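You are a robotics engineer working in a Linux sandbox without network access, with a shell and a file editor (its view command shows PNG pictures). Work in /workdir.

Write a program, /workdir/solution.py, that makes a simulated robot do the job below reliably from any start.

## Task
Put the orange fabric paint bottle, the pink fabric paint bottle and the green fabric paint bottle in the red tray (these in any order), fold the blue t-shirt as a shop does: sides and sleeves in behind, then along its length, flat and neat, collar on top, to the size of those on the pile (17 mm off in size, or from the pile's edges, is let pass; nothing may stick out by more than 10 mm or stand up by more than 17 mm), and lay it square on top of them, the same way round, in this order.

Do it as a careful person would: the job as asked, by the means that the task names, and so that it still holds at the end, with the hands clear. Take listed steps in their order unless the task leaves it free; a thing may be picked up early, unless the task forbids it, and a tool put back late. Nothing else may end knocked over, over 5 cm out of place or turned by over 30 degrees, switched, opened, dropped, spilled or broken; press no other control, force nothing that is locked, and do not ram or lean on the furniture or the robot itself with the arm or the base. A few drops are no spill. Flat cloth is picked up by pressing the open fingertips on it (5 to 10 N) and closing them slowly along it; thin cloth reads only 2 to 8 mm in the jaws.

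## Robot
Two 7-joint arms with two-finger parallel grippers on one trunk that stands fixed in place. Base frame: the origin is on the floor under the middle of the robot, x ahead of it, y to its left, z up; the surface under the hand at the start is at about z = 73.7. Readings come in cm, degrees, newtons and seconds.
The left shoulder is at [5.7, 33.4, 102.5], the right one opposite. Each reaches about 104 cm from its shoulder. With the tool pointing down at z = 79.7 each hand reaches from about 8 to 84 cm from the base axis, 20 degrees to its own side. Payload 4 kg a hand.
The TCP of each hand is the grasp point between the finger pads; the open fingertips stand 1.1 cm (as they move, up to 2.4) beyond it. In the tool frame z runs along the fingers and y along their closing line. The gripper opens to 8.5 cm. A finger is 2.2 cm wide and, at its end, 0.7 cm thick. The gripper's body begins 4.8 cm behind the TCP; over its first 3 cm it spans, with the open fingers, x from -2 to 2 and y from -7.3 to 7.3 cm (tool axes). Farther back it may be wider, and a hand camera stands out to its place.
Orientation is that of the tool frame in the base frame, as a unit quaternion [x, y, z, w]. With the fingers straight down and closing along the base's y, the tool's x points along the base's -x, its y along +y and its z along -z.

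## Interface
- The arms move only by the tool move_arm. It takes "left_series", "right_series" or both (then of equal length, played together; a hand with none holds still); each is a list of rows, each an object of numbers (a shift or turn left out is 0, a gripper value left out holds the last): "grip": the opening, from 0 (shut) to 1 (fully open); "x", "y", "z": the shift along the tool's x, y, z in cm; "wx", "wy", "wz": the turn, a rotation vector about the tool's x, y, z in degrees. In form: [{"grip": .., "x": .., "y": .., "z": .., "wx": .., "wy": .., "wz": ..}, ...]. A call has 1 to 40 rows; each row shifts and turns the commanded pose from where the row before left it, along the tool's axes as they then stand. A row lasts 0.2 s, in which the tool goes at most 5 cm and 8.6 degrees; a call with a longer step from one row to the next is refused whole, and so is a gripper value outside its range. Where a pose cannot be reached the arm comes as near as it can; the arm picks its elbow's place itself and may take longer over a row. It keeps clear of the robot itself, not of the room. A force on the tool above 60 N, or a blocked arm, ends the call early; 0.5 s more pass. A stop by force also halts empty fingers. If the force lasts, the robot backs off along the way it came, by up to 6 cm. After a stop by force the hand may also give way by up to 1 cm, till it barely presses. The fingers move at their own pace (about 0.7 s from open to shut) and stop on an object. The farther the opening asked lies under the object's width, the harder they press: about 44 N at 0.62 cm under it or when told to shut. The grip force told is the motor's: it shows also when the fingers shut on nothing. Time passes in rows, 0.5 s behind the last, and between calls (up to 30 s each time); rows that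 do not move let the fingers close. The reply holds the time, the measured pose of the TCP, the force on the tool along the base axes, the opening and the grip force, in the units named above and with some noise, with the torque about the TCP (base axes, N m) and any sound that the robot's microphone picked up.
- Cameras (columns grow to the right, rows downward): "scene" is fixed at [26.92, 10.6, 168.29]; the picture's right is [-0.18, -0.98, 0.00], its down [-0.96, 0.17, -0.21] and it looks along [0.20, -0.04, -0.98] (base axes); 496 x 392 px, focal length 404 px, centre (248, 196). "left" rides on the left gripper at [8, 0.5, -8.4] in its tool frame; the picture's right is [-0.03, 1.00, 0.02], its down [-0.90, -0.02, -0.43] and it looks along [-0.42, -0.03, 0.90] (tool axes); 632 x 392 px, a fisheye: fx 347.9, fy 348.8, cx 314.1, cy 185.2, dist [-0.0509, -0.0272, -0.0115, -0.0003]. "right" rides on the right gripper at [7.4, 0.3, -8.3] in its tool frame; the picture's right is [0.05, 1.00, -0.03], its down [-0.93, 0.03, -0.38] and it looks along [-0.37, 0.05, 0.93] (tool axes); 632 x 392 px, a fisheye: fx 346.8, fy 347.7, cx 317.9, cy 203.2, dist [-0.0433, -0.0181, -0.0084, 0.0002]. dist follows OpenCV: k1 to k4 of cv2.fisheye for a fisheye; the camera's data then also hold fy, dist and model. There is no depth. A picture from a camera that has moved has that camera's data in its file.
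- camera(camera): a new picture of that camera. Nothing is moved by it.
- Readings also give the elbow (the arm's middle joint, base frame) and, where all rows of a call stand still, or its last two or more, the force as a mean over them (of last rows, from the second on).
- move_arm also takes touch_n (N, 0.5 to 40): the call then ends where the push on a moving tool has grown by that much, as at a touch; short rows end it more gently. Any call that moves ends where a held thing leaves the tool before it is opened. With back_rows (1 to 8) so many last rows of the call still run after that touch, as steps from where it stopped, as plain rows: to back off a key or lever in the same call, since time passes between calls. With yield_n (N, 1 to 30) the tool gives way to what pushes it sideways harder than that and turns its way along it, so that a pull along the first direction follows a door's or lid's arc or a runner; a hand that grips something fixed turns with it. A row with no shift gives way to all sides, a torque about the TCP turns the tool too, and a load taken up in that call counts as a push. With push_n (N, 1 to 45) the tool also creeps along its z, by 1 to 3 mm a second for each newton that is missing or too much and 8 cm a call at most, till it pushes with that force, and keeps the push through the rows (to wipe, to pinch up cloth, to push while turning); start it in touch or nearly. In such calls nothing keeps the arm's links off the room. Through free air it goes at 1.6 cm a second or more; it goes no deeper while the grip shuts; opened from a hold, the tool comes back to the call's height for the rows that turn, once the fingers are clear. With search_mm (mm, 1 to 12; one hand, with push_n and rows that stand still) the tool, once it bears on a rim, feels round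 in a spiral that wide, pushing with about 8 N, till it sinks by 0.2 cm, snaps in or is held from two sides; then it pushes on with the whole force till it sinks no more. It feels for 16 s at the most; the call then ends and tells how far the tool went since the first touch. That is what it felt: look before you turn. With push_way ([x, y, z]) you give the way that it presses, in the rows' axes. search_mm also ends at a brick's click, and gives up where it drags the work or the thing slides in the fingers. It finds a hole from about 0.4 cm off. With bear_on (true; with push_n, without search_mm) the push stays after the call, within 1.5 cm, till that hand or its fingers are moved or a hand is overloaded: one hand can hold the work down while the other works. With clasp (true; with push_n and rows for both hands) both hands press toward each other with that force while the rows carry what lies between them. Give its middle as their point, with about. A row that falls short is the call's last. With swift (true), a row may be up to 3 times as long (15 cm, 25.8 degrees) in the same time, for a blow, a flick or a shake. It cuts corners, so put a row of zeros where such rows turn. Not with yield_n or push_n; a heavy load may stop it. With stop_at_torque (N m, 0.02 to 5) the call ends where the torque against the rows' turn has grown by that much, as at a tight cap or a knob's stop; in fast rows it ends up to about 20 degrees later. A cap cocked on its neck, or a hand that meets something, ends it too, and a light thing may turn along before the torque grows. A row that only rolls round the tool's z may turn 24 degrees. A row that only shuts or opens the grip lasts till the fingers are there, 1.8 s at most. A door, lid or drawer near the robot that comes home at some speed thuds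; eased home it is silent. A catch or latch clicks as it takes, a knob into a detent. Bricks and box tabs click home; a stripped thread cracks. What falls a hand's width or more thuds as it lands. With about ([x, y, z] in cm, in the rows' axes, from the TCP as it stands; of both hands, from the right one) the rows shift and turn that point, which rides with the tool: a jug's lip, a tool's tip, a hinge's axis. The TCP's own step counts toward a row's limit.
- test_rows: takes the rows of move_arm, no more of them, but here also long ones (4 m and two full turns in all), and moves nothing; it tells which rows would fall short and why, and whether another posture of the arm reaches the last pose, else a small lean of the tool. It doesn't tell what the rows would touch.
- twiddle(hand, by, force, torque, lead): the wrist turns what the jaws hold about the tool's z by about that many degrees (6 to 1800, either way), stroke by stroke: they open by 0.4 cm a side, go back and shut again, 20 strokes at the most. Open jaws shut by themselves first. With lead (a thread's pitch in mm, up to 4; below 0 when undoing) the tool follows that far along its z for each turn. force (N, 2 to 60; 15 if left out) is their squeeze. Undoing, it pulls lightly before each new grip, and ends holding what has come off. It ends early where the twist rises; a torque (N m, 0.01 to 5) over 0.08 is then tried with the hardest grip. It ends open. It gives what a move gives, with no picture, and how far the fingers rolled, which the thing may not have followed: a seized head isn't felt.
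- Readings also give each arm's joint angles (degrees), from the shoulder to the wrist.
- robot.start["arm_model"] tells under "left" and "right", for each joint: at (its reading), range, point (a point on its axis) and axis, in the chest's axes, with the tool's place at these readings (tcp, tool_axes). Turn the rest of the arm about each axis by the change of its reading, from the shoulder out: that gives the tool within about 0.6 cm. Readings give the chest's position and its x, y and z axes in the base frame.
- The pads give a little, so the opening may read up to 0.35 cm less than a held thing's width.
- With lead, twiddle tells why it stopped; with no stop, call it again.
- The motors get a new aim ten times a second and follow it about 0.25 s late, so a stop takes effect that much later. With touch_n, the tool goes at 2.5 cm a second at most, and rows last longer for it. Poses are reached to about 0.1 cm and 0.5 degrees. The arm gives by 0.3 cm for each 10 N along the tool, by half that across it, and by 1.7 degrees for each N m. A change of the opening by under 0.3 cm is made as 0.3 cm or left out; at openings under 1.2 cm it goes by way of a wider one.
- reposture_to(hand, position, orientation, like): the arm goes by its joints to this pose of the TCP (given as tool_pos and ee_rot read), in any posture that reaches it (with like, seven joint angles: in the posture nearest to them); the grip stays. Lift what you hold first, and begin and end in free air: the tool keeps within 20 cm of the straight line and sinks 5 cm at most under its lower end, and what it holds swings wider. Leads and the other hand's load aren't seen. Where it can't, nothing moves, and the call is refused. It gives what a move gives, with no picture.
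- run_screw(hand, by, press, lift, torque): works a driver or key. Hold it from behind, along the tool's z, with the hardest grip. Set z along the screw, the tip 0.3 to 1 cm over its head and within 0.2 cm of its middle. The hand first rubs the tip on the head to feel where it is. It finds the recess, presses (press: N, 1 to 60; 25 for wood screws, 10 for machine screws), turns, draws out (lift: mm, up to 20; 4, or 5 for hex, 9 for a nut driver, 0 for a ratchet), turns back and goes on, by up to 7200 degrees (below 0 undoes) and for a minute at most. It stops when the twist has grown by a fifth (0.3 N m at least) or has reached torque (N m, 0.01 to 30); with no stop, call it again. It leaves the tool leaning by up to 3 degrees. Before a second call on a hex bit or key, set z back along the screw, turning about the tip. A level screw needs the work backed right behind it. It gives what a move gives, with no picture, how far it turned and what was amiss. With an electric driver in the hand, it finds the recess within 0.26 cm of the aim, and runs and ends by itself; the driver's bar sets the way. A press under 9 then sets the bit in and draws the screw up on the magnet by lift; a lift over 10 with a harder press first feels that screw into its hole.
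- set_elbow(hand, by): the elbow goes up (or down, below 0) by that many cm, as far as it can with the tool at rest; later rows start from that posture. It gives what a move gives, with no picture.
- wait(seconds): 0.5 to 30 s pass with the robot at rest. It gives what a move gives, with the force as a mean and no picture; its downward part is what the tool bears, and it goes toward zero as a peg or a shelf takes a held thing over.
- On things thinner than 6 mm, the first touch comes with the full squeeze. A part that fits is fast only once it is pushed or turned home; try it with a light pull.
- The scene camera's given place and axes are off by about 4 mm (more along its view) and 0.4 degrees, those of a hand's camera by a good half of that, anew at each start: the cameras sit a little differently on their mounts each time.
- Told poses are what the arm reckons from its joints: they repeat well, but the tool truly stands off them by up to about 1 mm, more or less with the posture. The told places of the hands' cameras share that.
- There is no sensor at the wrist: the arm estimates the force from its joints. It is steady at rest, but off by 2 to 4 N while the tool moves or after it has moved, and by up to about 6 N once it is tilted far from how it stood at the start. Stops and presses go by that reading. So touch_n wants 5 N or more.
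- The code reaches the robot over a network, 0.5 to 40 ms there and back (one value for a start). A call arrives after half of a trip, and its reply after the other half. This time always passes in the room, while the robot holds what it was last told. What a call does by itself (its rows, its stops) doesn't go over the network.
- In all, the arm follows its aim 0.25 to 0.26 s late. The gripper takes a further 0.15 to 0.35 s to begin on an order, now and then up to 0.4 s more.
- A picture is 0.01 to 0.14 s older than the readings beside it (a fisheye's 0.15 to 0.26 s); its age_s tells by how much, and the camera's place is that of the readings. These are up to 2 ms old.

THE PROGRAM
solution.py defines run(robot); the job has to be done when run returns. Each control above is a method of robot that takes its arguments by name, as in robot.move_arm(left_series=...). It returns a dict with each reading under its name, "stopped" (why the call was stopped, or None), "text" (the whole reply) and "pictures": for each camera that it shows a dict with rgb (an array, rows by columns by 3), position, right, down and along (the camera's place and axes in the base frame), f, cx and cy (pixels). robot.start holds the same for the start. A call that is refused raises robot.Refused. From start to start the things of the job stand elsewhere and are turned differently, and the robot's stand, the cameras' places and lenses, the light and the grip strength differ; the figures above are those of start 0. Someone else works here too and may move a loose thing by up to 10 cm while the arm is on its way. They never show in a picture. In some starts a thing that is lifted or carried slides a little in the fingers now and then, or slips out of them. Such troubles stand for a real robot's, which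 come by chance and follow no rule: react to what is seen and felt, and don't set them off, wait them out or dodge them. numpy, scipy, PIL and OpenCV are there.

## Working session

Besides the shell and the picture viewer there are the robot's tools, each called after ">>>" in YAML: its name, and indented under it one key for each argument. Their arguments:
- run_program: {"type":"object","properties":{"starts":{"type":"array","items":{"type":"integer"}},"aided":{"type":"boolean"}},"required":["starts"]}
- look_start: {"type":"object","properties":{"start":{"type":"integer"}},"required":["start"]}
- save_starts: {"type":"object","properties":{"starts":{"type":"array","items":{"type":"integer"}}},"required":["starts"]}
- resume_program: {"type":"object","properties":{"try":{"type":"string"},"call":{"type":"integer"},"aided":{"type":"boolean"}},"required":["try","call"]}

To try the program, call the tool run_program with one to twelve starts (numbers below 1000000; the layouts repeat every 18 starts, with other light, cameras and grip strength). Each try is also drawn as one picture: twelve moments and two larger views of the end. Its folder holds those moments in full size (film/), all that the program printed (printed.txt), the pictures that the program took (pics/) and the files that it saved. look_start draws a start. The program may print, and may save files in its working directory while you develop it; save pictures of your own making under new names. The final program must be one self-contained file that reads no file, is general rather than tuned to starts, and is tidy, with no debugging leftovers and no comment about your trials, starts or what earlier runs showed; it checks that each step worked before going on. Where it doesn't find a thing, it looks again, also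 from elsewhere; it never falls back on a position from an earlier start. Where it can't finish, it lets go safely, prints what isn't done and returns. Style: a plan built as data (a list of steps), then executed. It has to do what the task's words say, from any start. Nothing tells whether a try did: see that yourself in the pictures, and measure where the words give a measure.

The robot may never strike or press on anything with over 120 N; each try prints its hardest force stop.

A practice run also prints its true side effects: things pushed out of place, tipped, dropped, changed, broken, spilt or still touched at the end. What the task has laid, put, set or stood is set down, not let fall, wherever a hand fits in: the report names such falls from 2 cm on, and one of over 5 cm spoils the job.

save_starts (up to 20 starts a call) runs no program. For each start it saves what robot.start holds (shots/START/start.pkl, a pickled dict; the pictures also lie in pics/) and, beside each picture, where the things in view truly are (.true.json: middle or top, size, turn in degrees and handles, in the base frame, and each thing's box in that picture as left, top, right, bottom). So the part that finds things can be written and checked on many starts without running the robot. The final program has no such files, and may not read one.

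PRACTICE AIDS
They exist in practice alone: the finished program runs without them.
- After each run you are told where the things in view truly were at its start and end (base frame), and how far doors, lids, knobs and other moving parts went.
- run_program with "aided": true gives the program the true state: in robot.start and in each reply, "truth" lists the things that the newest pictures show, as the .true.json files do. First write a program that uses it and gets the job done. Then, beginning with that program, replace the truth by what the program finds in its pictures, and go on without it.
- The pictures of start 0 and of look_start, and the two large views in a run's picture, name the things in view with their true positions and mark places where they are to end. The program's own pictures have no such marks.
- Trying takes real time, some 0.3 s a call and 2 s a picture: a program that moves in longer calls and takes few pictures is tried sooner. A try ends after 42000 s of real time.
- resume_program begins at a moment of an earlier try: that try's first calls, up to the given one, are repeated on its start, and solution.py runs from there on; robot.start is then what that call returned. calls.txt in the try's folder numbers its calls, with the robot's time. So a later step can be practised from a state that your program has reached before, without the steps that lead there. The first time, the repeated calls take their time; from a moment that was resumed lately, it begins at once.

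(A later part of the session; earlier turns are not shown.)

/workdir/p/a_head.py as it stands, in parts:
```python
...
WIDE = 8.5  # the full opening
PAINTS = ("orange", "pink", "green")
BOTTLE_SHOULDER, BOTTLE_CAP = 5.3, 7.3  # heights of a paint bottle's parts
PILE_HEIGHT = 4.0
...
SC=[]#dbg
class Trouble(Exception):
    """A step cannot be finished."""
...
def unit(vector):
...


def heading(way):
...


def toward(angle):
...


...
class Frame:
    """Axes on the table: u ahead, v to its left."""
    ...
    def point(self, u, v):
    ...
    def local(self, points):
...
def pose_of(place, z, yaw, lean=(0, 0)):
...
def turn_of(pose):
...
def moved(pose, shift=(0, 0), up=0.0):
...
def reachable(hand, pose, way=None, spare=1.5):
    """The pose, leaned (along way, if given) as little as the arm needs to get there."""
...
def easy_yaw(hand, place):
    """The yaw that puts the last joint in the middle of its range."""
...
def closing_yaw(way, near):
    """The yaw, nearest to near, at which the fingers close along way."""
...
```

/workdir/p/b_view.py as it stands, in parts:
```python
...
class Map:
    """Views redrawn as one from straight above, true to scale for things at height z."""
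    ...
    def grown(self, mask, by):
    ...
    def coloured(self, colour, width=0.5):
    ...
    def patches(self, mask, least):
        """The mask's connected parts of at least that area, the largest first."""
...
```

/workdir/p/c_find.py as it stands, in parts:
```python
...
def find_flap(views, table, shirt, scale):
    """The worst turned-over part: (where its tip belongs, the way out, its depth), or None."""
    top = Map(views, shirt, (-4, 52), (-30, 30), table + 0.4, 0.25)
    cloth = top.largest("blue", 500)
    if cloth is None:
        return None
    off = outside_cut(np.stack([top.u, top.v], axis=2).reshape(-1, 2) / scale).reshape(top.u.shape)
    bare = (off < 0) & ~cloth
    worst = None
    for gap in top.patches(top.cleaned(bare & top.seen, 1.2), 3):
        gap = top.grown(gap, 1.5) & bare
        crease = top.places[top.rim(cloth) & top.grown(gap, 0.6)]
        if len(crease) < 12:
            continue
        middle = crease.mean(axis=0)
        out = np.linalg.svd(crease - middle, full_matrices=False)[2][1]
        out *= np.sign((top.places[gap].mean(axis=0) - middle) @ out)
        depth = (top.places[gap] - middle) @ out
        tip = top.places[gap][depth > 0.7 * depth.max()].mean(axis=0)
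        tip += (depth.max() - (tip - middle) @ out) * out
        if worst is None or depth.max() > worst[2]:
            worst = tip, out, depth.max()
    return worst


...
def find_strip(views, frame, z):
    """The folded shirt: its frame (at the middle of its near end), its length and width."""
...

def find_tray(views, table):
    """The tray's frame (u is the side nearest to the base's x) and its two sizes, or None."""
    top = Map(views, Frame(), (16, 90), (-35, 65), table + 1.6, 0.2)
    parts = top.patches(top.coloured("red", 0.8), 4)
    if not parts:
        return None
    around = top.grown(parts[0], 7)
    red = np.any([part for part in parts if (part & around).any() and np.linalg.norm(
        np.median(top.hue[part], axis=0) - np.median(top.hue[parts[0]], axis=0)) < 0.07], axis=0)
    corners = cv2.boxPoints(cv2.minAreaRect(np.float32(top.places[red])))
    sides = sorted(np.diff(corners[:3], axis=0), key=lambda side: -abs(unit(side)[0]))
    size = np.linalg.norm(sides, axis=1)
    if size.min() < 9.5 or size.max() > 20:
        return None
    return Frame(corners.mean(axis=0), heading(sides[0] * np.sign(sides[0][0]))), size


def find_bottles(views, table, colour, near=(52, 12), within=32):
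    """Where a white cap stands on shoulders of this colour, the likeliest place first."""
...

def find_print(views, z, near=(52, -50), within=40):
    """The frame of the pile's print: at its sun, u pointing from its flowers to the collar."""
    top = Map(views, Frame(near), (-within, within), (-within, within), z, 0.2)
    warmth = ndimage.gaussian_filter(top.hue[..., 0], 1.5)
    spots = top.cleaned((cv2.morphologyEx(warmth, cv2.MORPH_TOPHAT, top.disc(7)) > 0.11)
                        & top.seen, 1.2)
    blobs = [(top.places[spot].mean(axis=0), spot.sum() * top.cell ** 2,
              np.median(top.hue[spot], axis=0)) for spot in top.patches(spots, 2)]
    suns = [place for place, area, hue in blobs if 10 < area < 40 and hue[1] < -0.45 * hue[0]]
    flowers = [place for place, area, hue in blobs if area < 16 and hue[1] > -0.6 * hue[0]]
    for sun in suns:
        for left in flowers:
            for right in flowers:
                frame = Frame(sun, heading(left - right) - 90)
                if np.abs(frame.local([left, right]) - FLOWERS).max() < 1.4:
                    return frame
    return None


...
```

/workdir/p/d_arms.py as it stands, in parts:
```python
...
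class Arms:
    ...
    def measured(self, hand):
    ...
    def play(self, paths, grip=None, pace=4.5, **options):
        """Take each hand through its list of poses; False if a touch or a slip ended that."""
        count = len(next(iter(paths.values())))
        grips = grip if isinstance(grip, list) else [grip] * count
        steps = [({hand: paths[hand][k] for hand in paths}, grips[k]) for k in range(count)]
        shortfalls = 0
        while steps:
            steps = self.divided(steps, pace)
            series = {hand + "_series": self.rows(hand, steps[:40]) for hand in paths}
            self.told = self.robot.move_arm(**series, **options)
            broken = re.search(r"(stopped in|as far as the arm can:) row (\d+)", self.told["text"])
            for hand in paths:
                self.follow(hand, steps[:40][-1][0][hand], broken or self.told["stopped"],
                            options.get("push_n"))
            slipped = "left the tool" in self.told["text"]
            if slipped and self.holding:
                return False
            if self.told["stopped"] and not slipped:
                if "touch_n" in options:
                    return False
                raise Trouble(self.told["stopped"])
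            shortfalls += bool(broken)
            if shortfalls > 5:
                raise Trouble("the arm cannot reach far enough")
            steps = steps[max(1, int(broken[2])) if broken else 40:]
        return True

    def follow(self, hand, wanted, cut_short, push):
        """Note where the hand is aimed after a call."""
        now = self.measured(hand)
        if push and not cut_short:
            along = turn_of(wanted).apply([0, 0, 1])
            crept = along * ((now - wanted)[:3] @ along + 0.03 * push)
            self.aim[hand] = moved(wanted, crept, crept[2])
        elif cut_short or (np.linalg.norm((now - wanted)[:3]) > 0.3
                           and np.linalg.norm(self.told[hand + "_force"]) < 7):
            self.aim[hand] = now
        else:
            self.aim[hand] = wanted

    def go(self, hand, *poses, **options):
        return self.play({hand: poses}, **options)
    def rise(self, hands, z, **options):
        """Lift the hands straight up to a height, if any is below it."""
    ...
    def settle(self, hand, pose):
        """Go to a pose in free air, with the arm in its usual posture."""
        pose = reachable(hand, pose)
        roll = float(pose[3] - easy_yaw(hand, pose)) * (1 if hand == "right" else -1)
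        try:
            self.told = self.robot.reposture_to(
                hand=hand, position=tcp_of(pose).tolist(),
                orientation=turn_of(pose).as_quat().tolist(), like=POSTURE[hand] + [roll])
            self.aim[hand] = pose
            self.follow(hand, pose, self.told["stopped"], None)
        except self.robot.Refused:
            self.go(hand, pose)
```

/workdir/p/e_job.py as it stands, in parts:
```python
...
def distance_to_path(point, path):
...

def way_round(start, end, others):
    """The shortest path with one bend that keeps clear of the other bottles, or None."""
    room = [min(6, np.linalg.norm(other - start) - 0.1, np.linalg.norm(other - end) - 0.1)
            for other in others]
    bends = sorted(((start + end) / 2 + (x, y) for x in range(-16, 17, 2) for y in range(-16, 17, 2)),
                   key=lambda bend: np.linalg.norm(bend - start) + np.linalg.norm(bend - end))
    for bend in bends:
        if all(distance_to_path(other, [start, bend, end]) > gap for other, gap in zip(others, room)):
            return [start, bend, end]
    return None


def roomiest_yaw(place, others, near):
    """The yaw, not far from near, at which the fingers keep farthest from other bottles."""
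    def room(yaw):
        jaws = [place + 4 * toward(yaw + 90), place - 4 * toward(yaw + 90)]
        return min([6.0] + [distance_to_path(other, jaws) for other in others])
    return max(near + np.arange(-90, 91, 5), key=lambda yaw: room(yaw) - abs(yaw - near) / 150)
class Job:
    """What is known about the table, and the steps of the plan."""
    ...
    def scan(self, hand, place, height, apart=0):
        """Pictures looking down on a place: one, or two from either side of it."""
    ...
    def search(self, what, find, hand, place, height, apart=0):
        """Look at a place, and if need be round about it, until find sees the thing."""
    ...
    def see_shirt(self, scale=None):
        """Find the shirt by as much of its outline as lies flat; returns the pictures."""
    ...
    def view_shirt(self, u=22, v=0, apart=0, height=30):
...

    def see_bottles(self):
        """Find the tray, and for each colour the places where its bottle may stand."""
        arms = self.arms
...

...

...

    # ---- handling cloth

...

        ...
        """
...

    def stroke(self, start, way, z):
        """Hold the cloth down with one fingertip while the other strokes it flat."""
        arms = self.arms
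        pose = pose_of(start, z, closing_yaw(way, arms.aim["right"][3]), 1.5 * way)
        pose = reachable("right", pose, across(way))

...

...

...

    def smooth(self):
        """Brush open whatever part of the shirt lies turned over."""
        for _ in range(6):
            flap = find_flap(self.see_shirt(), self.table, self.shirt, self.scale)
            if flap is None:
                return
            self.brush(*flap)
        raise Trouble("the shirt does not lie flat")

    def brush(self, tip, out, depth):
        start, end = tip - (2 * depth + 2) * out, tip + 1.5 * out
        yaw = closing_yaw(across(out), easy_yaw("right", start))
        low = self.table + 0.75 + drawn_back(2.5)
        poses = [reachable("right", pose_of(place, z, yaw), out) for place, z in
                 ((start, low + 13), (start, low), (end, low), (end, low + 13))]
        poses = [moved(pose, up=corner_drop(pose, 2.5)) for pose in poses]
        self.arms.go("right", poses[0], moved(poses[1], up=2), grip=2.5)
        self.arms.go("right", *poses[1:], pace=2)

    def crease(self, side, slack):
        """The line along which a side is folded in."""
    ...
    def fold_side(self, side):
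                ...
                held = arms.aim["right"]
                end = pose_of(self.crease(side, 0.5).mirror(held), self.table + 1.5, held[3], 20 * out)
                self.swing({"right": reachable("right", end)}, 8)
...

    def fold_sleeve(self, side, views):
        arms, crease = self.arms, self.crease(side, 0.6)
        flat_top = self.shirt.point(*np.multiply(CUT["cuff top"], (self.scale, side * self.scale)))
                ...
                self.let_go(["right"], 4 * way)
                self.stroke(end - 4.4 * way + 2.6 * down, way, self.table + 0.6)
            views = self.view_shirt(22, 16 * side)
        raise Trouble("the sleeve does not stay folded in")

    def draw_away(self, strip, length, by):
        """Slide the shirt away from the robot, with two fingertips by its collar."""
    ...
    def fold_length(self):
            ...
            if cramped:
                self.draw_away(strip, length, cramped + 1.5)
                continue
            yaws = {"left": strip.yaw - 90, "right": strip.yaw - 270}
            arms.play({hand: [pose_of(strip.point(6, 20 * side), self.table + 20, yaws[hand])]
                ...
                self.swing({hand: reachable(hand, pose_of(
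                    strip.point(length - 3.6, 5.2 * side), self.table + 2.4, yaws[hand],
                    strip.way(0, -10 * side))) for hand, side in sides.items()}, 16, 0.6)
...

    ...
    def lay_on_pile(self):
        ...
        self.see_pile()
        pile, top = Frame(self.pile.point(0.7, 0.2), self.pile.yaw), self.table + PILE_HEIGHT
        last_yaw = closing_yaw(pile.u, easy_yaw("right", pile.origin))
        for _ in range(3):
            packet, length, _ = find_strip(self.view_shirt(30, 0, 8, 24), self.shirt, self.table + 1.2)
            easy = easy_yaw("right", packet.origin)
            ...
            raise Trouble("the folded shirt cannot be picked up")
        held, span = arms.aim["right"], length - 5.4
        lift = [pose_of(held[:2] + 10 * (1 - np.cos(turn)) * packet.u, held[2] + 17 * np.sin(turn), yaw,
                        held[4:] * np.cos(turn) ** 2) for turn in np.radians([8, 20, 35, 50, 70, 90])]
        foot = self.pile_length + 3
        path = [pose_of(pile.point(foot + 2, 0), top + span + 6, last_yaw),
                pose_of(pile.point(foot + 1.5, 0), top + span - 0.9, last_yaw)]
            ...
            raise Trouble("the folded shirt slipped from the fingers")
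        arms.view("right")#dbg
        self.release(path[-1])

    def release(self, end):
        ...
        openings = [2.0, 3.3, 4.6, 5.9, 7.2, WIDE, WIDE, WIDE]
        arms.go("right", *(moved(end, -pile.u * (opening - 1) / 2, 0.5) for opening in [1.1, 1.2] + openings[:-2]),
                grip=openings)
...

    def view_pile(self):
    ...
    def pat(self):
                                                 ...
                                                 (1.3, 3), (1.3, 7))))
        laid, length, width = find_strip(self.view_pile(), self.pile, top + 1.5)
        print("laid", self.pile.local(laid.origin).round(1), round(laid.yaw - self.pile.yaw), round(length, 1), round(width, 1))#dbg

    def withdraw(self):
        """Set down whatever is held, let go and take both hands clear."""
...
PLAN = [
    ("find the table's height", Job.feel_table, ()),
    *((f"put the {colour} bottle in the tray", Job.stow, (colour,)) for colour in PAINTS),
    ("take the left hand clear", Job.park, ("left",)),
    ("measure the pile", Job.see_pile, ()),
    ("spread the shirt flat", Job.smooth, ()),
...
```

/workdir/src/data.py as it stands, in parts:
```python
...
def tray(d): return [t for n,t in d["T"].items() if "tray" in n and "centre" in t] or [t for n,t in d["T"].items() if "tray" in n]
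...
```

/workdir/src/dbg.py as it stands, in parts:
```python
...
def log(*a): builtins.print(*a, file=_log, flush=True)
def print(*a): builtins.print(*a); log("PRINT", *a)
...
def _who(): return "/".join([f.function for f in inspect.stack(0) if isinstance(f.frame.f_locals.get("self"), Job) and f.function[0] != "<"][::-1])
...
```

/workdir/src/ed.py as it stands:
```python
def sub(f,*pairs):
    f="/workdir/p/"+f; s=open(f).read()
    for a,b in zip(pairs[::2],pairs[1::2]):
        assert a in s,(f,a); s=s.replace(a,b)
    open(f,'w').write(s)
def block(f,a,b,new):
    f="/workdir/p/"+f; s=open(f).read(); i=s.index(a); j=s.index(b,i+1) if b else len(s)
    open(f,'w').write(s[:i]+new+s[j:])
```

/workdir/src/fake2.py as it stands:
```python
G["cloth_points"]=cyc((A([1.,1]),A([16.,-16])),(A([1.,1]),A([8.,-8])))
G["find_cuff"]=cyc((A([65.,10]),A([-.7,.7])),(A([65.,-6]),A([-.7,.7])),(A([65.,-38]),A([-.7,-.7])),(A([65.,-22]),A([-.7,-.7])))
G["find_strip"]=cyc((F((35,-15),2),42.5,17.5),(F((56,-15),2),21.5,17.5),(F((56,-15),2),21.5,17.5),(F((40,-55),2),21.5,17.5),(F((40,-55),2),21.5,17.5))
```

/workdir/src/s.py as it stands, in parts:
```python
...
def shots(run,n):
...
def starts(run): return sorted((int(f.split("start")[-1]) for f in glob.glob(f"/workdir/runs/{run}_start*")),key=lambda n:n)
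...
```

View /workdir/v/a.png

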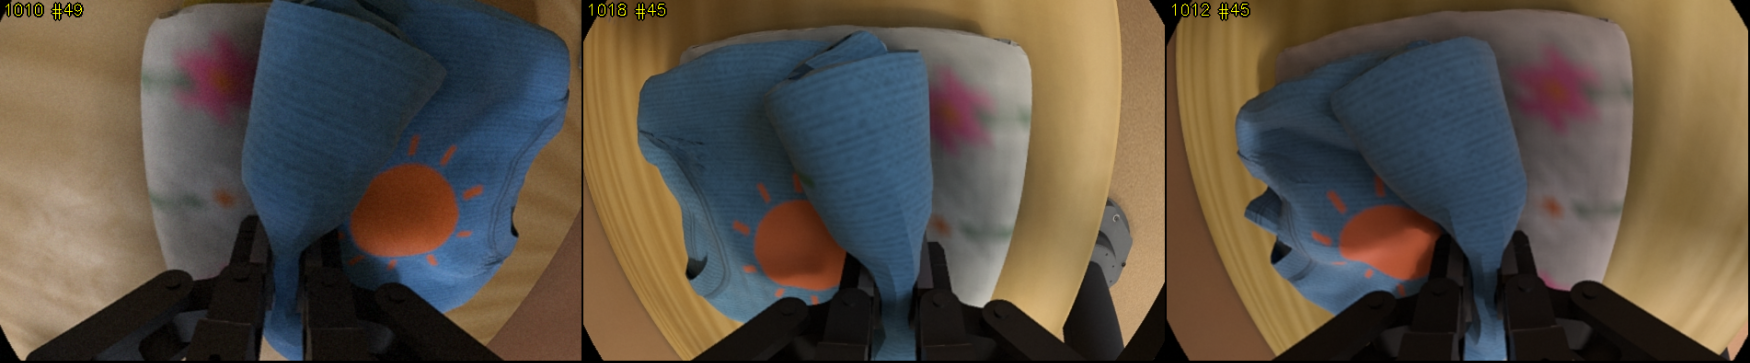

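```bash
cd /workdir/src; cat > /tmp/e.py <<'E'
from ed import *
sub("a_head.py","BOTTLE_SHOULDER, BOTTLE_CAP = 5.3, 7.3  # heights of a paint bottle's parts","BOTTLE_RADIUS = 1.7\nBOTTLE_SHOULDER, BOTTLE_CAP = 4.3, 6.3  # the heights at which these parts of a bottle begin")
sub("c_find.py",'''def find_print(''','''def find_fallen(views, table, colour, near=(52, 12), within=36):
    """The frame of a bottle on its side (at its body's middle, u toward its cap), or None."""
    tops = [Map([view], Frame(near), (-within, within), (-within, within), table + 2, 0.2)
            for view in views]
    paint = (np.all([top.coloured(colour, 0.6) | ~top.seen for top in tops], axis=0)
             & np.any([top.seen for top in tops], axis=0))
    white = np.any([top.coloured("white") for top in tops], axis=0)
    top = tops[0]
    for part in top.patches(top.grown(paint, 2), 45):
        body, (length, width) = box_round(top.places[part & paint], np.linalg.norm)
        caps = [white[np.linalg.norm(top.places - body.point(end * (length / 2 + 0.8), 0), axis=2) < 1]
                .sum() * top.cell ** 2 for end in (1, -1)]
        if 5.2 < length < 8 and 2.4 < width < 0.65 * length and max(caps) > 0.8:
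            return Frame(body.origin, body.yaw + 180 * np.argmax(caps))
    return None


def find_print(''',
'''    corners = cv2.boxPoints(cv2.minAreaRect(np.float32(top.places[red])))
    sides = sorted(np.diff(corners[:3], axis=0), key=lambda side: -abs(unit(side)[0]))
    size = np.linalg.norm(sides, axis=1)
    if size.min() < 9.5 or size.max() > 20:
        return None
    return Frame(corners.mean(axis=0), heading(sides[0] * np.sign(sides[0][0]))), size
''','''    tray, size = box_round(top.places[red], lambda side: abs(unit(side)[0]))
    return (tray, size) if 9.5 < size.min() and size.max() < 20 else None
''',
'''def find_tray(''','''def box_round(points, rank):
    """The smallest box round the points: its frame (u along the side ranked higher) and sizes."""
    corners = cv2.boxPoints(cv2.minAreaRect(np.float32(points)))
    sides = sorted(np.diff(corners[:3], axis=0), key=rank, reverse=True)
    return Frame(corners.mean(axis=0), (heading(sides[0]) + 90) % 180 - 90), np.linalg.norm(sides, axis=1)


def find_tray(''','"""The worst turned-over part:','"""The worst turned-over or rucked part:')
sub("d_arms.py",'''        now = self.measured(hand)
        if push''','''        self.aim[hand] = wanted
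        now = self.measured(hand)
        if push''','''            self.aim[hand] = now
        else:
            self.aim[hand] = wanted
''','''            self.aim[hand] = now
''','''            self.aim[hand] = pose
            self.follow''','''            self.follow''',
'''            for hand in paths:
                self.follow(hand, steps[:40][-1][0][hand],''','''            done = max(1, int(broken[2])) if broken else 40
            for hand in paths:
                self.follow(hand, steps[:done][-1][0][hand],''','steps[max(1, int(broken[2])) if broken else 40:]','steps[done:]')
block("e_job.py",'    def see_bottles(self):','    # ---- handling cloth','''    def see_tray(self, wide):
        """Find the tray; returns pictures of it and of its near or wide surroundings."""
        if self.bottle_hand == "left" and self.arms.view("left").washed_out:
            self.bottle_hand = "right"
        middle = self.shirt.point(17, 28) if self.tray is None else self.tray.origin
        views, (self.tray, self.tray_size) = self.search(
            "the red tray", lambda views: find_tray(views, self.table), self.bottle_hand,
            *((middle - (10, -5), 40, 15) if wide else (middle - (5, 0), 34, 9)))
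        return views

    def see_fallen(self, views, colour):
        """The frame of the bottle, if it seems to lie on its side and does so from nearby too."""
        fallen = find_fallen(views, self.table, colour)
        return fallen and find_fallen(self.scan(self.bottle_hand, fallen.origin, 20, 3), self.table,
                                      colour, fallen.origin, 12)

    def in_tray(self, place):
        return np.all(abs(self.tray.local(place)) < self.tray_size / 2 - 1)

    def free_slot(self, others):
        """A place in the tray, rather away from the shirt, that is clear of the other bottles."""
        u, v = self.tray_size / 2 - 3.3
        slots = self.tray.point([u, -u, -0.2 * u, -u, u], [v, v, -v, -v, -v])
        return max(slots, key=lambda slot: room_round([slot, slot], others, 5))

    def stow(self, *colours):
        """See to it that the bottles of these colours stand in the tray."""
        for attempt in range(10):
            views = self.see_tray(wide=attempt % 4 == 3)
            found = {colour: find_bottles(views, self.table, colour) for colour in PAINTS}
            for colour in colours:
                others = [places[0] for name, places in found.items() if places and name != colour]
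                fallen = self.see_fallen(views, colour)
                if fallen:
                    self.stand_up(fallen, others)
                    break
                if not (found[colour] and self.in_tray(found[colour][0])):
                    self.fetch(colour, found[colour], others)
                    break
            else:
                return
        raise Trouble(f"the {colour} bottle does not stand in the tray")

    def fetch(self, colour, places, others):
        """Move a bottle that stands at one of these places into the tray."""
        for place in places:
            grasp = self.hover(colour, place, others)
            if grasp is not None:
                if self.take_bottle(grasp):
                    slot = self.free_slot(others)
                    near = (grasp[3] + easy_yaw(self.bottle_hand, slot)) / 2
                    self.carry_bottle(slot, roomiest_yaw(slot, others, near), others)
                self.leave_bottle()
                return

    def hover(self, colour, place, others):
        """Bring the open hand over a bottle until it is seen right below; gives the grasp."""
        arms, hand = self.arms, self.bottle_hand
        for _ in range(4):
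            yaw = roomiest_yaw(place, others, easy_yaw(hand, place) + 60)
            above = reachable(hand, pose_of(place, self.table + 13, yaw))
            arms.go(hand, above, above, above, grip=WIDE)
            seen = find_bottles([arms.view(hand)], self.table, colour, place, 14)
            if not seen:
                return None
            if np.linalg.norm(seen[0] - place) < 2:
                return reachable(hand, pose_of(seen[0], self.table + 3.7, yaw))
            place = seen[0]
        return None

    def take_bottle(self, grasp, opening=5.8):
        """Close the fingers on a bottle's body, no harder than it takes."""
        arms, hand = self.arms, self.bottle_hand
        arms.go(hand, *(moved(grasp, up=self.table + z - grasp[2]) for z in (12, 11.5)), grip=opening)
        if not arms.go(hand, grasp, touch_n=10) and arms.aim[hand][2] > grasp[2] + 1:
            return False
        for gap in np.arange(4.3, 2.3, -0.32):
            arms.go(hand, arms.aim[hand], grip=gap)
            if arms.told[hand + "_grasp_force"] > 15:
                arms.holding = True
                break
        return arms.holding

    def carry_bottle(self, goal, yaw, others):
        """Carry the held bottle low and set it down; bring it back if something is in its way."""
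        arms, hand = self.arms, self.bottle_hand
        grasp = arms.aim[hand]
        path = way_round(grasp[:2], goal, others)
        lift = 3.6 if path else 12
        path = path or [grasp[:2], goal]
        poses = [pose_of(place, grasp[2] + lift, turn, Frame(yaw=turn - grasp[3]).way(*grasp[4:]))
                 for place, turn in zip(path, [grasp[3]] * (len(path) - 1) + [yaw])]
        for way in (poses, poses[::-1]):
            floors = 0.4 * (int(self.in_tray(way[-1])) - int(self.in_tray(grasp)))
            if not arms.go(hand, *way, pace=2):
                return
            arms.go(hand, moved(way[-1], up=floors - lift - 0.25), pace=0.3, touch_n=10)
            if arms.aim[hand][2] < grasp[2] + 1.4 or arms.told[hand + "_grasp_force"] < 5:
                return

    def leave_bottle(self):
        arms, hand = self.arms, self.bottle_hand
        arms.holding = False
        arms.go(hand, arms.aim[hand], grip=5.2)
        arms.rise([hand], self.table + 15, pace=3)

    def stand_up(self, fallen, others):
        """Turn a fallen bottle upright if there is room by its cap; else lay it where there is."""
        arms, hand = self.arms, self.bottle_hand

        def room(place):
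            return room_round([place - (0, 3), place + (0, 25)], others, 11)

        def grip(height, yaw, slant):
            pose = pose_of(fallen.origin, self.table + height, yaw, -slant * fallen.u)
            pose[:3] += turn_of(pose).apply([0, 0, 0.9])
            return pose

        turn = (270 - fallen.yaw) % 360 - 180
        beside = self.tray.local(fallen.origin)[1] > self.tray_size[1] / 2 + 4
        if abs(turn) < 25 and beside and room(fallen.origin) > 9:
            if self.take_bottle(grip(BOTTLE_RADIUS, -270 - turn, 55)) and arms.go(
                    hand, grip(5, -270 - turn, 55), grip(5, -90 - turn, 35), pace=2):
                arms.go(hand, grip(2.4, -90 - turn, 35), pace=0.2, touch_n=8)
        else:
            spot = max((self.tray.point(u, self.tray_size[1] / 2 + v) for v in (10, 15, 20)
                        for u in (0, 6, -6, 12)), key=room)
            yaw = closing_yaw(fallen.v, easy_yaw(hand, fallen.origin) - turn / 2)
            height = BOTTLE_RADIUS + 0.3 * self.in_tray(fallen.origin)
            if self.take_bottle(reachable(hand, grip(height, yaw, 0)), 4.8):
                self.carry_bottle(spot, yaw + turn, others)
        self.leave_bottle()

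''')
block("e_job.py",'    def smooth(self):','    def brush(','''    def smooth(self):
        """Brush open what lies turned over, and stroke out what is rucked."""
        strokes = 0
        for _ in range(9):
            flap = find_flap(self.see_shirt(), self.table, self.shirt, self.scale)
            if flap is None:
                return
            tip, out, depth = flap
            if depth > 4:
                self.brush(tip, out, depth)
            elif strokes < 3:
                strokes += 1
                out = unit(out + 2 * unit(tip - self.shirt.point(np.clip(self.shirt.local(tip)[0], 12, 34), 0)))
                self.stroke(tip - 8 * out, out, self.table + 0.2, easy_yaw("right", tip))
            else:
                return
        raise Trouble("the shirt does not lie flat")

''')
sub("e_job.py",'def stroke(self, start, way, z):','def stroke(self, start, way, z, yaw):','closing_yaw(way, arms.aim["right"][3]), 1.5 * way)','closing_yaw(way, yaw), 1.5 * way)',
'way, self.table + 0.6)\n            views','way, self.table + 0.6, yaw)\n            views',
'''def way_round(''','''def room_round(path, others, enough):
    """How far the nearest of the other bottles is from a path, up to what is enough."""
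    return min([enough] + [distance_to_path(other, path) for other in others])


def way_round(''','return min([6.0] + [distance_to_path(other, jaws) for other in others])','return room_round(jaws, others, 6)',
'length - 3.6, 5.2 * side','length - 4.4, 5.2 * side','self.crease(side, 0.5)','self.crease(side, 0.8)','self.crease(side, 0.6)','self.crease(side, 0.65)',
'pile, top = Frame(self.pile.point(0.7, 0.2), self.pile.yaw), self.table','pile, top = self.pile, self.table',
'packet, length, _ = find_strip(self.view_shirt(30','packet, _, _ = find_strip(self.view_shirt(30',
'held, span = arms.aim["right"], length - 5.4','held, span = arms.aim["right"], self.pile_length - 5.1','foot = self.pile_length + 3\n','foot = self.pile_length + 3.75\n',
'''        arms.view("right")#dbg
        self.release''','''        self.release''','''        arms.view("right")#dbg
        arms.go("right", *(moved(end''','''        arms.go("right", *(moved(end''',
'''                self.draw_away(strip, length, cramped + 1.5)
''','''                self.draw_away(strip, length, cramped + 1.5)
                self.shirt = Frame(strip.point(cramped + 1.5, 0), strip.yaw)
''',
'''        laid, length, width = find_strip(self.view_pile(), self.pile, top + 1.5)
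''','''        self.view_pile()#dbg
        for u in (19.5, 16, 12):
            arms.go("right", *(pose_of(laid.point(u, 0), top + height, yaw) for height in (6, 3, 1.5, 0.8, 0.8, 3, 6)),
                    grip=1.5)
        self.view_pile()#dbg
        for u in (17.5, 13):
            openings = [1.5, 1.5, 1.5, 1.5, 2.8, 4.1, 5.4, 6.7, 8, 8, 8, 8, 8]
            heights = [6, 3, 1.5, 0.9, 0.9, 0.9, 0.9, 0.8, 0.6, 0.3, 0, 3, 6]
            arms.go("right", *(pose_of(laid.point(u, 0), top + height, yaw) for height in heights), grip=openings)
        laid, length, width = find_strip(self.view_pile(), self.pile, top + 1.5)
''')
E
PYTHONPATH=. python3 /tmp/e.py; python3 - <<'E'
from s import *
import time
sc=[];E=[];ff=0;N=0;t0=time.time()
for run in ("018","019"):
  for n in starts(run):
    gs=[g for g in shots(run,n) if "see_bottles/search" in g[0]["who"]]
    for g in (gs[0],gs[-1]):
        V=views(g); z=g[0]["z"]; B=[t for s in g for t in s["truth"] if "paint" in t["name"]]; N+=1
        for c in PAINTS:
            SC.clear(); P=find_bottles(V,z,c); f=find_fallen(V,z,c)
            e=min(np.linalg.norm(P[0]-b["centre"][:2]) for b in B) if P else 99
            sc.append(SC[0] if SC else 0); E.append(e)
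            if f or len(P)!=1 or e>1.6: print(n,c,np.round(P,1).tolist(),SC,round(e,1),f and (f.origin.round(1),round(f.yaw)))
print(N,np.sort(sc)[:8],np.sort(E)[-8:].round(1),(time.time()-t0)/N)
E
```

```text
1009 orange [[30.2, 22.4], [28.7, 17.6]] [0.37, 0.16] 1.5 (array([29.1, 19.8]), 80)
32 [0.13 0.14 0.17 0.17 0.17 0.18 0.18 0.2 ] [0.7 0.7 0.7 0.8 0.8 0.8 1.  1.5] 0.9757024422287941
```

```bash
cd /workdir; cat > src/x2.py <<'E'
_carry = Job.carry_bottle; CNT = [0]
def _drop(self, goal, yaw, others):
    if "fetch" in _who(): CNT[0] += 1
    if "fetch" not in _who() or CNT[0] != 1 + VAR % 3: return _carry(self, goal, yaw, others)
    a, h = self.arms, self.bottle_hand; g = a.aim[h]
    p = g[:2] if (VAR // 3) % 2 == 0 else self.tray.origin
    d = toward([100, 10, 60, 200, -60, 0, 140, -30, 80, 90, -120, 170][VAR])
    a.go(h, moved(g, up=3.6), pose_of(p, g[2] + 3.6, g[3]), pose_of(p, g[2] + 1.0, g[3], -32 * d)); log("DROP")
    a.holding = False; a.go(h, a.aim[h], grip=8.5); a.go(h, moved(a.aim[h], up=12))
Job.carry_bottle = _drop
def _st(self, *c):
    try: Job.stow(self, *c)
    except Trouble as e: print("STOW", e); self.withdraw()
for _k in (1, 2, 3): PLAN[_k] = (PLAN[_k][0], _st, PLAN[_k][2])
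E
python3 - <<'E'
import sys; sys.path.insert(0,"/workdir/src")
from ed import *
sub("e_job.py",'''*((f"put the {colour} bottle in the tray", Job.stow, (colour,)) for colour in PAINTS),''','''("put the orange bottle in the tray", Job.stow, ("orange",)),
    ("put the pink bottle in the tray", Job.stow, ("orange", "pink")),
    ("put the green bottle in the tray", Job.stow, ("orange", "pink", "green")),''')
E
echo 'G["find_fallen"]=(lambda it:lambda *a:next(it,None))(iter([F((40,5),-40)]*2+[F((52,35),95)]*2))' >> src/fake2.py
python3 src/mk.py x2 1008 1009 1011 1012 1015 1019 1020 1022 1023 1025 1010 1021 && python3 src/fake.py | tail -3; grep stand_up /tmp/f/log.txt | cut -c1-110 | grep -v " l 1 "
```

```text
laid [0. 0.] -3 21.5 17.5
ok 303.8
 t 22.5 _st/stow/stand_up/take_bottle l 18 [  40.     5.    85.4 -220.    -0.     0. ] F [0, 0, 0] open 4.8 0 
 t 23.6 _st/stow/stand_up/take_bottle l 3 [  40.     5.    74.6 -220.    -0.     0. ] F [0, 0, 0] open 4.8 0 [
 t 31.5 _st/stow/stand_up/_drop/carry_bottle l 23 [ 51.7  29.   86.6 -90.   -0.    0. ] F [0, 0, 0] open 3.340
 t 40.0 _st/stow/stand_up/_drop/carry_bottle l 40 [ 51.7  29.   74.4 -90.   -0.    0. ] F [0, 0, 0] open 3.340
 t 42.2 _st/stow/stand_up/leave/leave_bottle l 5 [ 51.7  29.   88.8 -90.   -0.    0. ] F [0, 0, 0] open 5.2 0 
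 t 52.1 _st/stow/stand_up/take_bottle l 25 [  52.1   34.3   85.4 -265.     4.8  -54.8] F [0, 0, 0] open 5.8 0 
 t 53.2 _st/stow/stand_up/take_bottle l 3 [  52.1   34.3   75.  -265.     4.8  -54.8] F [0, 0, 0] open 5.8 0 [
   !! _st/stow/stand_up/take_bottle touch []
 t 61.5 _st/stow/stand_up l 25 [  52.    34.5   78.1 -445.     3.1  -34.9] F [0, 0, 0] open 3.3400000000000003
 t 64.6 _st/stow/stand_up l 13 [ 52.   34.5  75.5 -85.    3.1 -34.9] F [0, 0, 0] open 3.3400000000000003 20 [-
 t 66.8 _st/stow/stand_up/leave/leave_bottle l 5 [ 52.   34.5  88.8 -85.    3.1 -34.9] F [0, 0, 0] open 5.2 0 
```

>>> run_program:
  starts: [1008,1009,1011,1012,1015,1019,1020,1022,1023,1025,1010,1021]
  aided: true

```text
start 1008: the program ran to its end; ended at 576 s after 319 calls; force stops 0; side effects: none; picture: runs/020_start1008/film.png
truly, at the start (base frame, cm): fabric paint bottle middle [41.4, 22.7, 78.2], turned -169.0 degrees; red tray top [56.2, 20.8, 74.1], turned -84.0 degrees; fabric paint bottle middle [39.6, 10.8, 78.2], turned -84.0 degrees; fabric paint bottle middle [45.0, 16.5, 78.2], turned -98.0 degrees; blue t-shirt middle [63.0, -8.2, 74.0], its own corners (two of the hem, then the upper outer ends) [[42.3, -28.0, 73.9], [38.8, 5.0, 73.9], [72.4, 17.1, 73.9], [66.5, -17.3, 76.2]], the middle of its top edge [83.5, -7.0, 73.9], 97% lying open; bottle tray middle [56.2, 20.8, 74.8], turned -84.0 degrees
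truly, at the end (base frame, cm): fabric paint bottle middle [59.5, 24.1, 78.7], turned -28.0 degrees; red tray top [56.2, 20.8, 74.1], turned -84.0 degrees; fabric paint bottle middle [51.6, 23.5, 78.6], turned -103.0 degrees; fabric paint bottle middle [55.6, 17.7, 78.7], turned -56.0 degrees; blue t-shirt middle [69.5, -51.7, 78.7], its own corners (two of the hem, then the upper outer ends) [[78.2, -48.7, 77.8], [77.5, -53.1, 78.1], [73.4, -45.6, 79.4], [74.3, -56.9, 78.8]], the middle of its top edge [81.4, -50.6, 77.9], 27% lying open; folded white t-shirt middle [70.7, -51.3, 76.4]; folded yellow t-shirt middle [71.3, -50.6, 74.6]; bottle tray middle [56.2, 20.8, 74.8], turned -84.0 degrees
laid [-0.6  0.2] -2 21.6 17.5

start 1009: the program ran to its end; ended at 468 s after 264 calls; force stops 0; side effects: none; picture: runs/020_start1009/film.png
truly, at the start (base frame, cm): fabric paint bottle middle [27.2, 15.5, 77.9], turned -88.0 degrees; red tray top [46.5, 12.1, 73.7], turned -94.0 degrees; fabric paint bottle middle [33.9, 14.5, 77.9], turned -78.0 degrees; fabric paint bottle middle [34.2, 2.8, 77.9], turned -78.0 degrees; blue t-shirt middle [48.7, -18.7, 73.6], its own corners (two of the hem, then the upper outer ends) [[25.0, -32.8, 74.7], [26.5, -0.8, 73.5], [61.7, 5.9, 73.6], [58.6, -44.5, 73.6]], the middle of its top edge [68.9, -19.9, 73.5], 100% lying open; bottle tray middle [46.5, 12.1, 74.5], turned -94.0 degrees; ribbon reel middle [80.3, 40.9, 74.4], turned -62.0 degrees
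truly, at the end (base frame, cm): fabric paint bottle middle [50.1, 14.7, 78.3], turned -98.0 degrees; red tray top [46.5, 12.1, 73.7], turned -94.0 degrees; fabric paint bottle middle [41.8, 15.0, 78.3], turned 128.0 degrees; fabric paint bottle middle [45.1, 9.4, 78.3], turned -20.0 degrees; blue t-shirt middle [49.8, -18.6, 73.9], its own corners (two of the hem, then the upper outer ends) [[27.4, -20.4, 75.0], [28.3, -15.9, 74.9], [61.6, -24.7, 73.9], [61.3, -14.1, 75.4]], the middle of its top edge [69.9, -19.8, 73.5], 54% lying open; bottle tray middle [46.5, 12.1, 74.5], turned -94.0 degrees
Stopped: the hem does not stay folded up. Not done: fold the shirt along its length; lay the shirt on the pile; pat the shirt flat

start 1011: the program ran to its end; ended at 505 s after 279 calls; force stops 0; side effects: none; picture: runs/020_start1011/film.png
truly, at the start (base frame, cm): fabric paint bottle middle [54.9, 29.5, 78.6], turned 158.0 degrees; red tray top [59.3, 17.8, 74.3], turned -89.0 degrees; fabric paint bottle middle [42.8, 14.3, 78.6], turned -98.0 degrees; fabric paint bottle middle [56.4, 7.0, 78.6], turned -99.0 degrees; blue t-shirt middle [63.8, -12.6, 74.1], its own corners (two of the hem, then the upper outer ends) [[40.8, -29.6, 74.1], [40.4, 3.7, 74.1], [74.9, 12.8, 74.2], [75.6, -37.7, 74.2]], the middle of its top edge [84.0, -12.3, 74.1], 100% lying open; bottle tray middle [59.3, 17.8, 75.1], turned -89.0 degrees
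truly, at the end (base frame, cm): fabric paint bottle middle [62.7, 20.2, 79.1], turned 124.0 degrees; red tray top [59.3, 17.9, 74.3], turned -89.0 degrees; fabric paint bottle middle [54.9, 20.3, 79.1], turned -122.0 degrees; fabric paint bottle middle [58.3, 15.4, 79.1], turned -139.0 degrees; blue t-shirt middle [63.0, -50.1, 78.9], its own corners (two of the hem, then the upper outer ends) [[72.5, -45.9, 78.8], [73.5, -51.5, 78.5], [65.6, -44.8, 79.6], [66.6, -55.3, 78.8]], the middle of its top edge [74.7, -48.0, 78.1], 27% lying open; folded white t-shirt middle [64.4, -50.1, 76.7]; folded yellow t-shirt middle [64.9, -49.4, 74.8]; bottle tray middle [59.3, 17.9, 75.1], turned -89.0 degrees
laid [-0.5  0.1] -1 21.6 17.8

start 1012: the program ran to its end; ended at 519 s after 281 calls; force stops 0; side effects: none; picture: runs/020_start1012/film.png
truly, at the start (base frame, cm): fabric paint bottle middle [44.1, 15.2, 77.7], turned -112.0 degrees; red tray top [60.2, 7.0, 73.5], turned -96.0 degrees; fabric paint bottle middle [52.4, -3.3, 77.7], turned -102.0 degrees; fabric paint bottle middle [42.6, -2.0, 77.7], turned -106.0 degrees; blue t-shirt middle [61.2, -23.8, 73.3], its own corners (two of the hem, then the upper outer ends) [[36.4, -38.0, 73.3], [39.8, -4.9, 73.4], [75.2, 0.1, 73.4], [70.0, -50.1, 73.4]], the middle of its top edge [81.3, -25.9, 73.3], 100% lying open; bottle tray middle [60.2, 7.0, 74.2], turned -96.0 degrees
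truly, at the end (base frame, cm): fabric paint bottle middle [64.0, 9.3, 78.1], turned -82.0 degrees; red tray top [60.2, 7.0, 73.5], turned -96.0 degrees; fabric paint bottle middle [56.2, 10.1, 78.1], turned -125.0 degrees; fabric paint bottle middle [59.0, 4.1, 78.1], turned -52.0 degrees; blue t-shirt middle [59.5, -61.1, 78.0], its own corners (two of the hem, then the upper outer ends) [[69.3, -60.6, 77.7], [69.6, -64.4, 78.3], [62.6, -55.8, 78.6], [62.5, -66.4, 77.9]], the middle of its top edge [70.5, -60.1, 77.3], 24% lying open; folded white t-shirt middle [60.5, -62.0, 75.9]; folded yellow t-shirt middle [61.2, -61.4, 74.0]
laid [0.1 0.9] -1 20.5 17.2

start 1015: the program ran to its end; ended at 567 s after 292 calls; force stops 0; side effects: none; picture: runs/020_start1015/film.png
truly, at the start (base frame, cm): fabric paint bottle middle [44.7, 20.2, 80.1], turned -104.0 degrees; red tray top [42.9, 8.5, 75.3], turned -90.0 degrees; fabric paint bottle middle [28.5, 11.6, 80.1], turned 12.0 degrees; fabric paint bottle middle [28.2, 3.8, 80.1], turned -86.0 degrees; blue t-shirt middle [46.8, -22.0, 75.1], its own corners (two of the hem, then the upper outer ends) [[23.5, -38.5, 75.1], [23.7, -5.2, 75.1], [58.4, 3.1, 75.2], [58.1, -47.3, 75.2]], the middle of its top edge [67.1, -22.2, 75.0], 100% lying open; bottle tray middle [42.9, 8.5, 76.0], turned -90.0 degrees; ribbon reel middle [75.0, 37.9, 75.9], turned -102.0 degrees; tape roll middle [82.3, 30.3, 75.6], turned -97.0 degrees
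truly, at the end (base frame, cm): fabric paint bottle middle [46.2, 11.6, 80.5], turned -139.0 degrees; red tray top [42.9, 8.5, 75.3], turned -90.0 degrees; fabric paint bottle middle [38.7, 11.6, 80.5], turned -12.0 degrees; fabric paint bottle middle [41.7, 6.0, 80.5], turned 168.0 degrees; blue t-shirt middle [36.5, -62.4, 79.8], its own corners (two of the hem, then the upper outer ends) [[44.9, -55.9, 79.4], [46.8, -60.8, 79.3], [37.8, -56.3, 80.4], [40.7, -66.8, 79.8]], the middle of its top edge [47.2, -57.7, 79.7], 27% lying open; folded white t-shirt middle [36.9, -61.9, 77.7]; folded yellow t-shirt middle [37.2, -61.1, 75.8]; ribbon reel middle [75.0, 37.9, 75.9], turned -102.0 degrees
laid [0.1 0.2] -2 21.9 17.8

start 1019: the program ran to its end; ended at 528 s after 278 calls; force stops 0; side effects: none; picture: runs/020_start1019/film.png
truly, at the start (base frame, cm): 
truly, at the end (base frame, cm): fabric paint bottle middle [53.7, 22.9, 78.7], turned -115.0 degrees; red tray top [49.8, 19.0, 73.4], turned -87.0 degrees; fabric paint bottle middle [45.8, 22.0, 78.7], turned -100.0 degrees; fabric paint bottle middle [48.9, 15.8, 78.7], turned -172.0 degrees; blue t-shirt middle [56.1, -55.7, 78.1], its own corners (two of the hem, then the upper outer ends) [[67.0, -55.2, 78.1], [64.7, -60.0, 77.2], [61.6, -51.0, 79.0], [57.1, -62.0, 78.0]], the middle of its top edge [67.3, -59.0, 77.2], 27% lying open; folded white t-shirt middle [57.1, -55.6, 75.9]; folded yellow t-shirt middle [57.9, -55.2, 74.0]; bottle tray middle [49.8, 19.0, 74.1], turned -87.0 degrees
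laid [-0.2 -0.7] 1 21.8 17.6

start 1020: the program ran to its end; ended at 461 s after 243 calls; force stops 0; side effects: none; picture: runs/020_start1020/film.png
truly, at the start (base frame, cm): 
truly, at the end (base frame, cm): fabric paint bottle middle [49.0, 19.5, 79.5], turned -12.0 degrees; red tray top [44.4, 17.1, 74.8], turned -92.0 degrees; fabric paint bottle middle [39.3, 20.0, 79.5], turned -128.0 degrees; fabric paint bottle middle [43.0, 14.8, 79.5], turned -115.0 degrees; blue t-shirt middle [51.5, -56.5, 79.3], its own corners (two of the hem, then the upper outer ends) [[60.4, -59.2, 79.2], [56.6, -66.7, 79.1], [57.7, -54.1, 79.8], [51.5, -62.8, 79.4]], the middle of its top edge [61.6, -63.1, 78.4], 28% lying open; folded white t-shirt middle [51.8, -56.3, 77.2]; folded yellow t-shirt middle [52.6, -56.1, 75.3]; bottle tray middle [44.4, 17.1, 75.4], turned -92.0 degrees; ribbon reel middle [76.7, 46.0, 75.4], turned 61.0 degrees
laid [ 0.3 -0.9] 2 22.5 18.0

start 1022: the program ran to its end; ended at 447 s after 247 calls; force stops 0; side effects: none; picture: runs/020_start1022/film.png
truly, at the start (base frame, cm): fabric paint bottle middle [44.0, 17.1, 79.5], turned -86.0 degrees; red tray top [59.2, 13.8, 74.9], turned -96.0 degrees; fabric paint bottle middle [40.5, 12.0, 79.5], turned -112.0 degrees; fabric paint bottle middle [57.1, 4.1, 79.5], turned -101.0 degrees; blue t-shirt middle [61.3, -16.7, 74.9], its own corners (two of the hem, then the upper outer ends) [[56.8, -24.6, 76.4], [39.0, 1.1, 75.7], [74.3, 7.1, 74.7], [69.3, -43.1, 74.8]], the middle of its top edge [80.5, -18.9, 74.7], 93% lying open; bottle tray middle [59.2, 13.8, 75.6], turned -96.0 degrees
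truly, at the end (base frame, cm): fabric paint bottle middle [63.2, 16.1, 79.9], turned -111.0 degrees; red tray top [59.2, 13.8, 74.9], turned -96.0 degrees; fabric paint bottle middle [55.1, 17.0, 79.9], turned -134.0 degrees; fabric paint bottle middle [58.0, 11.4, 79.9], turned -63.0 degrees; blue t-shirt middle [53.2, -63.5, 79.4], its own corners (two of the hem, then the upper outer ends) [[52.8, -53.0, 79.1], [57.5, -54.2, 79.0], [50.0, -59.2, 79.7], [59.0, -62.2, 79.3]], the middle of its top edge [55.1, -51.9, 79.2], 27% lying open; folded white t-shirt middle [53.3, -62.7, 77.3]
laid [-0.3 -0.3] 1 22.0 17.9

start 1023: the program ran to its end; ended at 560 s after 312 calls; force stops 0; side effects: none; picture: runs/020_start1023/film.png
truly, at the start (base frame, cm): fabric paint bottle middle [42.1, 21.7, 79.4], turned -89.0 degrees; red tray top [56.6, 19.8, 75.2], turned -84.0 degrees; fabric paint bottle middle [42.6, 15.9, 79.4], turned -44.0 degrees; fabric paint bottle middle [39.0, 8.2, 79.4], turned -80.0 degrees; blue t-shirt middle [63.5, -10.3, 75.1], its own corners (two of the hem, then the upper outer ends) [[42.2, -29.0, 74.9], [38.9, 4.2, 74.9], [73.1, 6.9, 76.1], [77.6, -33.9, 75.0]], the middle of its top edge [83.5, -7.8, 74.9], 100% lying open; bottle tray middle [56.6, 19.8, 75.9], turned -84.0 degrees; ribbon reel middle [85.3, 52.2, 75.9], turned -130.0 degrees
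truly, at the end (base frame, cm): fabric paint bottle middle [60.9, 22.8, 79.8], turned -130.0 degrees; red tray top [56.6, 19.8, 75.2], turned -84.0 degrees; fabric paint bottle middle [52.0, 22.1, 79.8], turned -69.0 degrees; fabric paint bottle middle [56.2, 16.6, 79.8], turned 154.0 degrees; blue t-shirt middle [68.5, -53.9, 79.8], its own corners (two of the hem, then the upper outer ends) [[72.4, -44.7, 79.4], [76.5, -50.2, 79.6], [65.6, -48.9, 80.1], [74.9, -54.4, 80.0]], the middle of its top edge [75.6, -43.9, 79.0], 27% lying open; folded white t-shirt middle [70.0, -52.8, 77.6]; folded yellow t-shirt middle [69.9, -51.9, 75.7]; bottle tray middle [56.6, 19.8, 75.9], turned -84.0 degrees
laid [-0.9  0.5] 1 22.1 17.2

start 1025: the program ran to its end; ended at 596 s after 313 calls; force stops 0; side effects: none; picture: runs/020_start1025/film.png
truly, at the start (base frame, cm): fabric paint bottle middle [34.4, 14.6, 77.7], turned -113.0 degrees; red tray top [47.6, 15.4, 73.5], turned -90.0 degrees; fabric paint bottle middle [47.0, 25.3, 77.7], turned -109.0 degrees; fabric paint bottle middle [33.3, 7.7, 77.7], turned -101.0 degrees; blue t-shirt middle [51.6, -15.1, 73.5], its own corners (two of the hem, then the upper outer ends) [[28.8, -31.8, 73.3], [28.7, 1.5, 73.3], [63.8, 9.5, 73.4], [63.9, -39.4, 73.8]], the middle of its top edge [66.8, -15.9, 74.9], 98% lying open; bottle tray middle [47.6, 15.4, 74.2], turned -90.0 degrees
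truly, at the end (base frame, cm): fabric paint bottle middle [51.9, 19.5, 78.1], turned 51.0 degrees; red tray top [47.6, 15.7, 73.5], turned -89.0 degrees; fabric paint bottle middle [43.4, 19.0, 78.1], turned -162.0 degrees; fabric paint bottle middle [47.0, 12.7, 78.1], turned -48.0 degrees; blue t-shirt middle [46.1, -60.9, 78.1], its own corners (two of the hem, then the upper outer ends) [[56.3, -60.1, 77.4], [55.4, -65.3, 77.6], [50.4, -55.9, 78.5], [47.7, -67.8, 78.1]], the middle of its top edge [58.2, -61.8, 77.4], 27% lying open; folded white t-shirt middle [47.6, -61.5, 75.9]; folded yellow t-shirt middle [48.3, -60.9, 74.1]; bottle tray middle [47.6, 15.7, 74.2], turned -89.0 degrees
laid [-0.5  0.9] -3 21.5 17.8

start 1010: the program ran to its end; ended at 582 s after 298 calls; force stops 0; side effects: none; picture: runs/020_start1010/film.png
truly, at the start (base frame, cm): fabric paint bottle middle [32.5, 13.3, 80.2], turned -84.0 degrees; red tray top [48.7, 8.0, 75.4], turned -97.0 degrees; fabric paint bottle middle [33.6, 8.5, 80.2], turned -105.0 degrees; fabric paint bottle middle [41.4, -1.3, 80.2], turned -93.0 degrees; blue t-shirt middle [49.2, -22.8, 75.2], its own corners (two of the hem, then the upper outer ends) [[24.7, -36.8, 75.1], [28.2, -3.7, 75.2], [63.8, 0.8, 75.2], [57.6, -48.7, 75.6]], the middle of its top edge [68.9, -25.4, 75.1], 100% lying open; bottle tray middle [48.7, 8.0, 76.0], turned -97.0 degrees
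truly, at the end (base frame, cm): fabric paint bottle middle [53.2, 10.8, 80.6], turned -138.0 degrees; red tray top [48.7, 8.0, 75.4], turned -96.0 degrees; fabric paint bottle middle [45.0, 11.4, 80.6], turned -73.0 degrees; fabric paint bottle middle [47.0, 5.4, 80.6], turned -32.0 degrees; blue t-shirt middle [48.6, -65.7, 80.0], its own corners (two of the hem, then the upper outer ends) [[53.5, -74.4, 79.6], [48.4, -75.0, 80.0], [54.5, -67.9, 80.3], [44.1, -70.3, 79.8]], the middle of its top edge [51.6, -77.4, 79.2], 28% lying open
laid [-0.7 -0.5] 5 22.2 18.5

start 1021: the program ran to its end; ended at 578 s after 326 calls; force stops 0; side effects: none; picture: runs/020_start1021/film.png
truly, at the start (base frame, cm): fabric paint bottle middle [51.4, 24.4, 78.3], turned -145.0 degrees; red tray top [59.2, 12.1, 74.2], turned -88.0 degrees; fabric paint bottle middle [40.8, 10.4, 78.3], turned -14.0 degrees; fabric paint bottle middle [56.2, 1.2, 78.3], turned -83.0 degrees; blue t-shirt middle [65.1, -17.8, 74.1], its own corners (two of the hem, then the upper outer ends) [[60.5, -21.5, 75.8], [40.6, -2.9, 74.2], [74.9, 7.3, 74.0], [76.7, -43.0, 74.0]], the middle of its top edge [84.6, -17.5, 73.9], 94% lying open; bottle tray middle [59.2, 12.1, 74.9], turned -88.0 degrees
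truly, at the end (base frame, cm): fabric paint bottle middle [63.6, 14.7, 78.7], turned -176.0 degrees; red tray top [59.2, 12.1, 74.2], turned -88.0 degrees; fabric paint bottle middle [55.0, 14.6, 78.7], turned 41.0 degrees; fabric paint bottle middle [58.5, 9.8, 78.7], turned -34.0 degrees; blue t-shirt middle [57.8, -62.5, 78.7], its own corners (two of the hem, then the upper outer ends) [[68.0, -64.1, 79.5], [67.4, -67.0, 78.9], [61.8, -57.5, 79.1], [58.4, -69.0, 78.6]], the middle of its top edge [68.9, -64.2, 79.9], 26% lying open; folded white t-shirt middle [59.6, -63.1, 76.5]; folded yellow t-shirt middle [60.4, -62.6, 74.7]
laid [-0.8  0.5] -2 21.4 17.9
```

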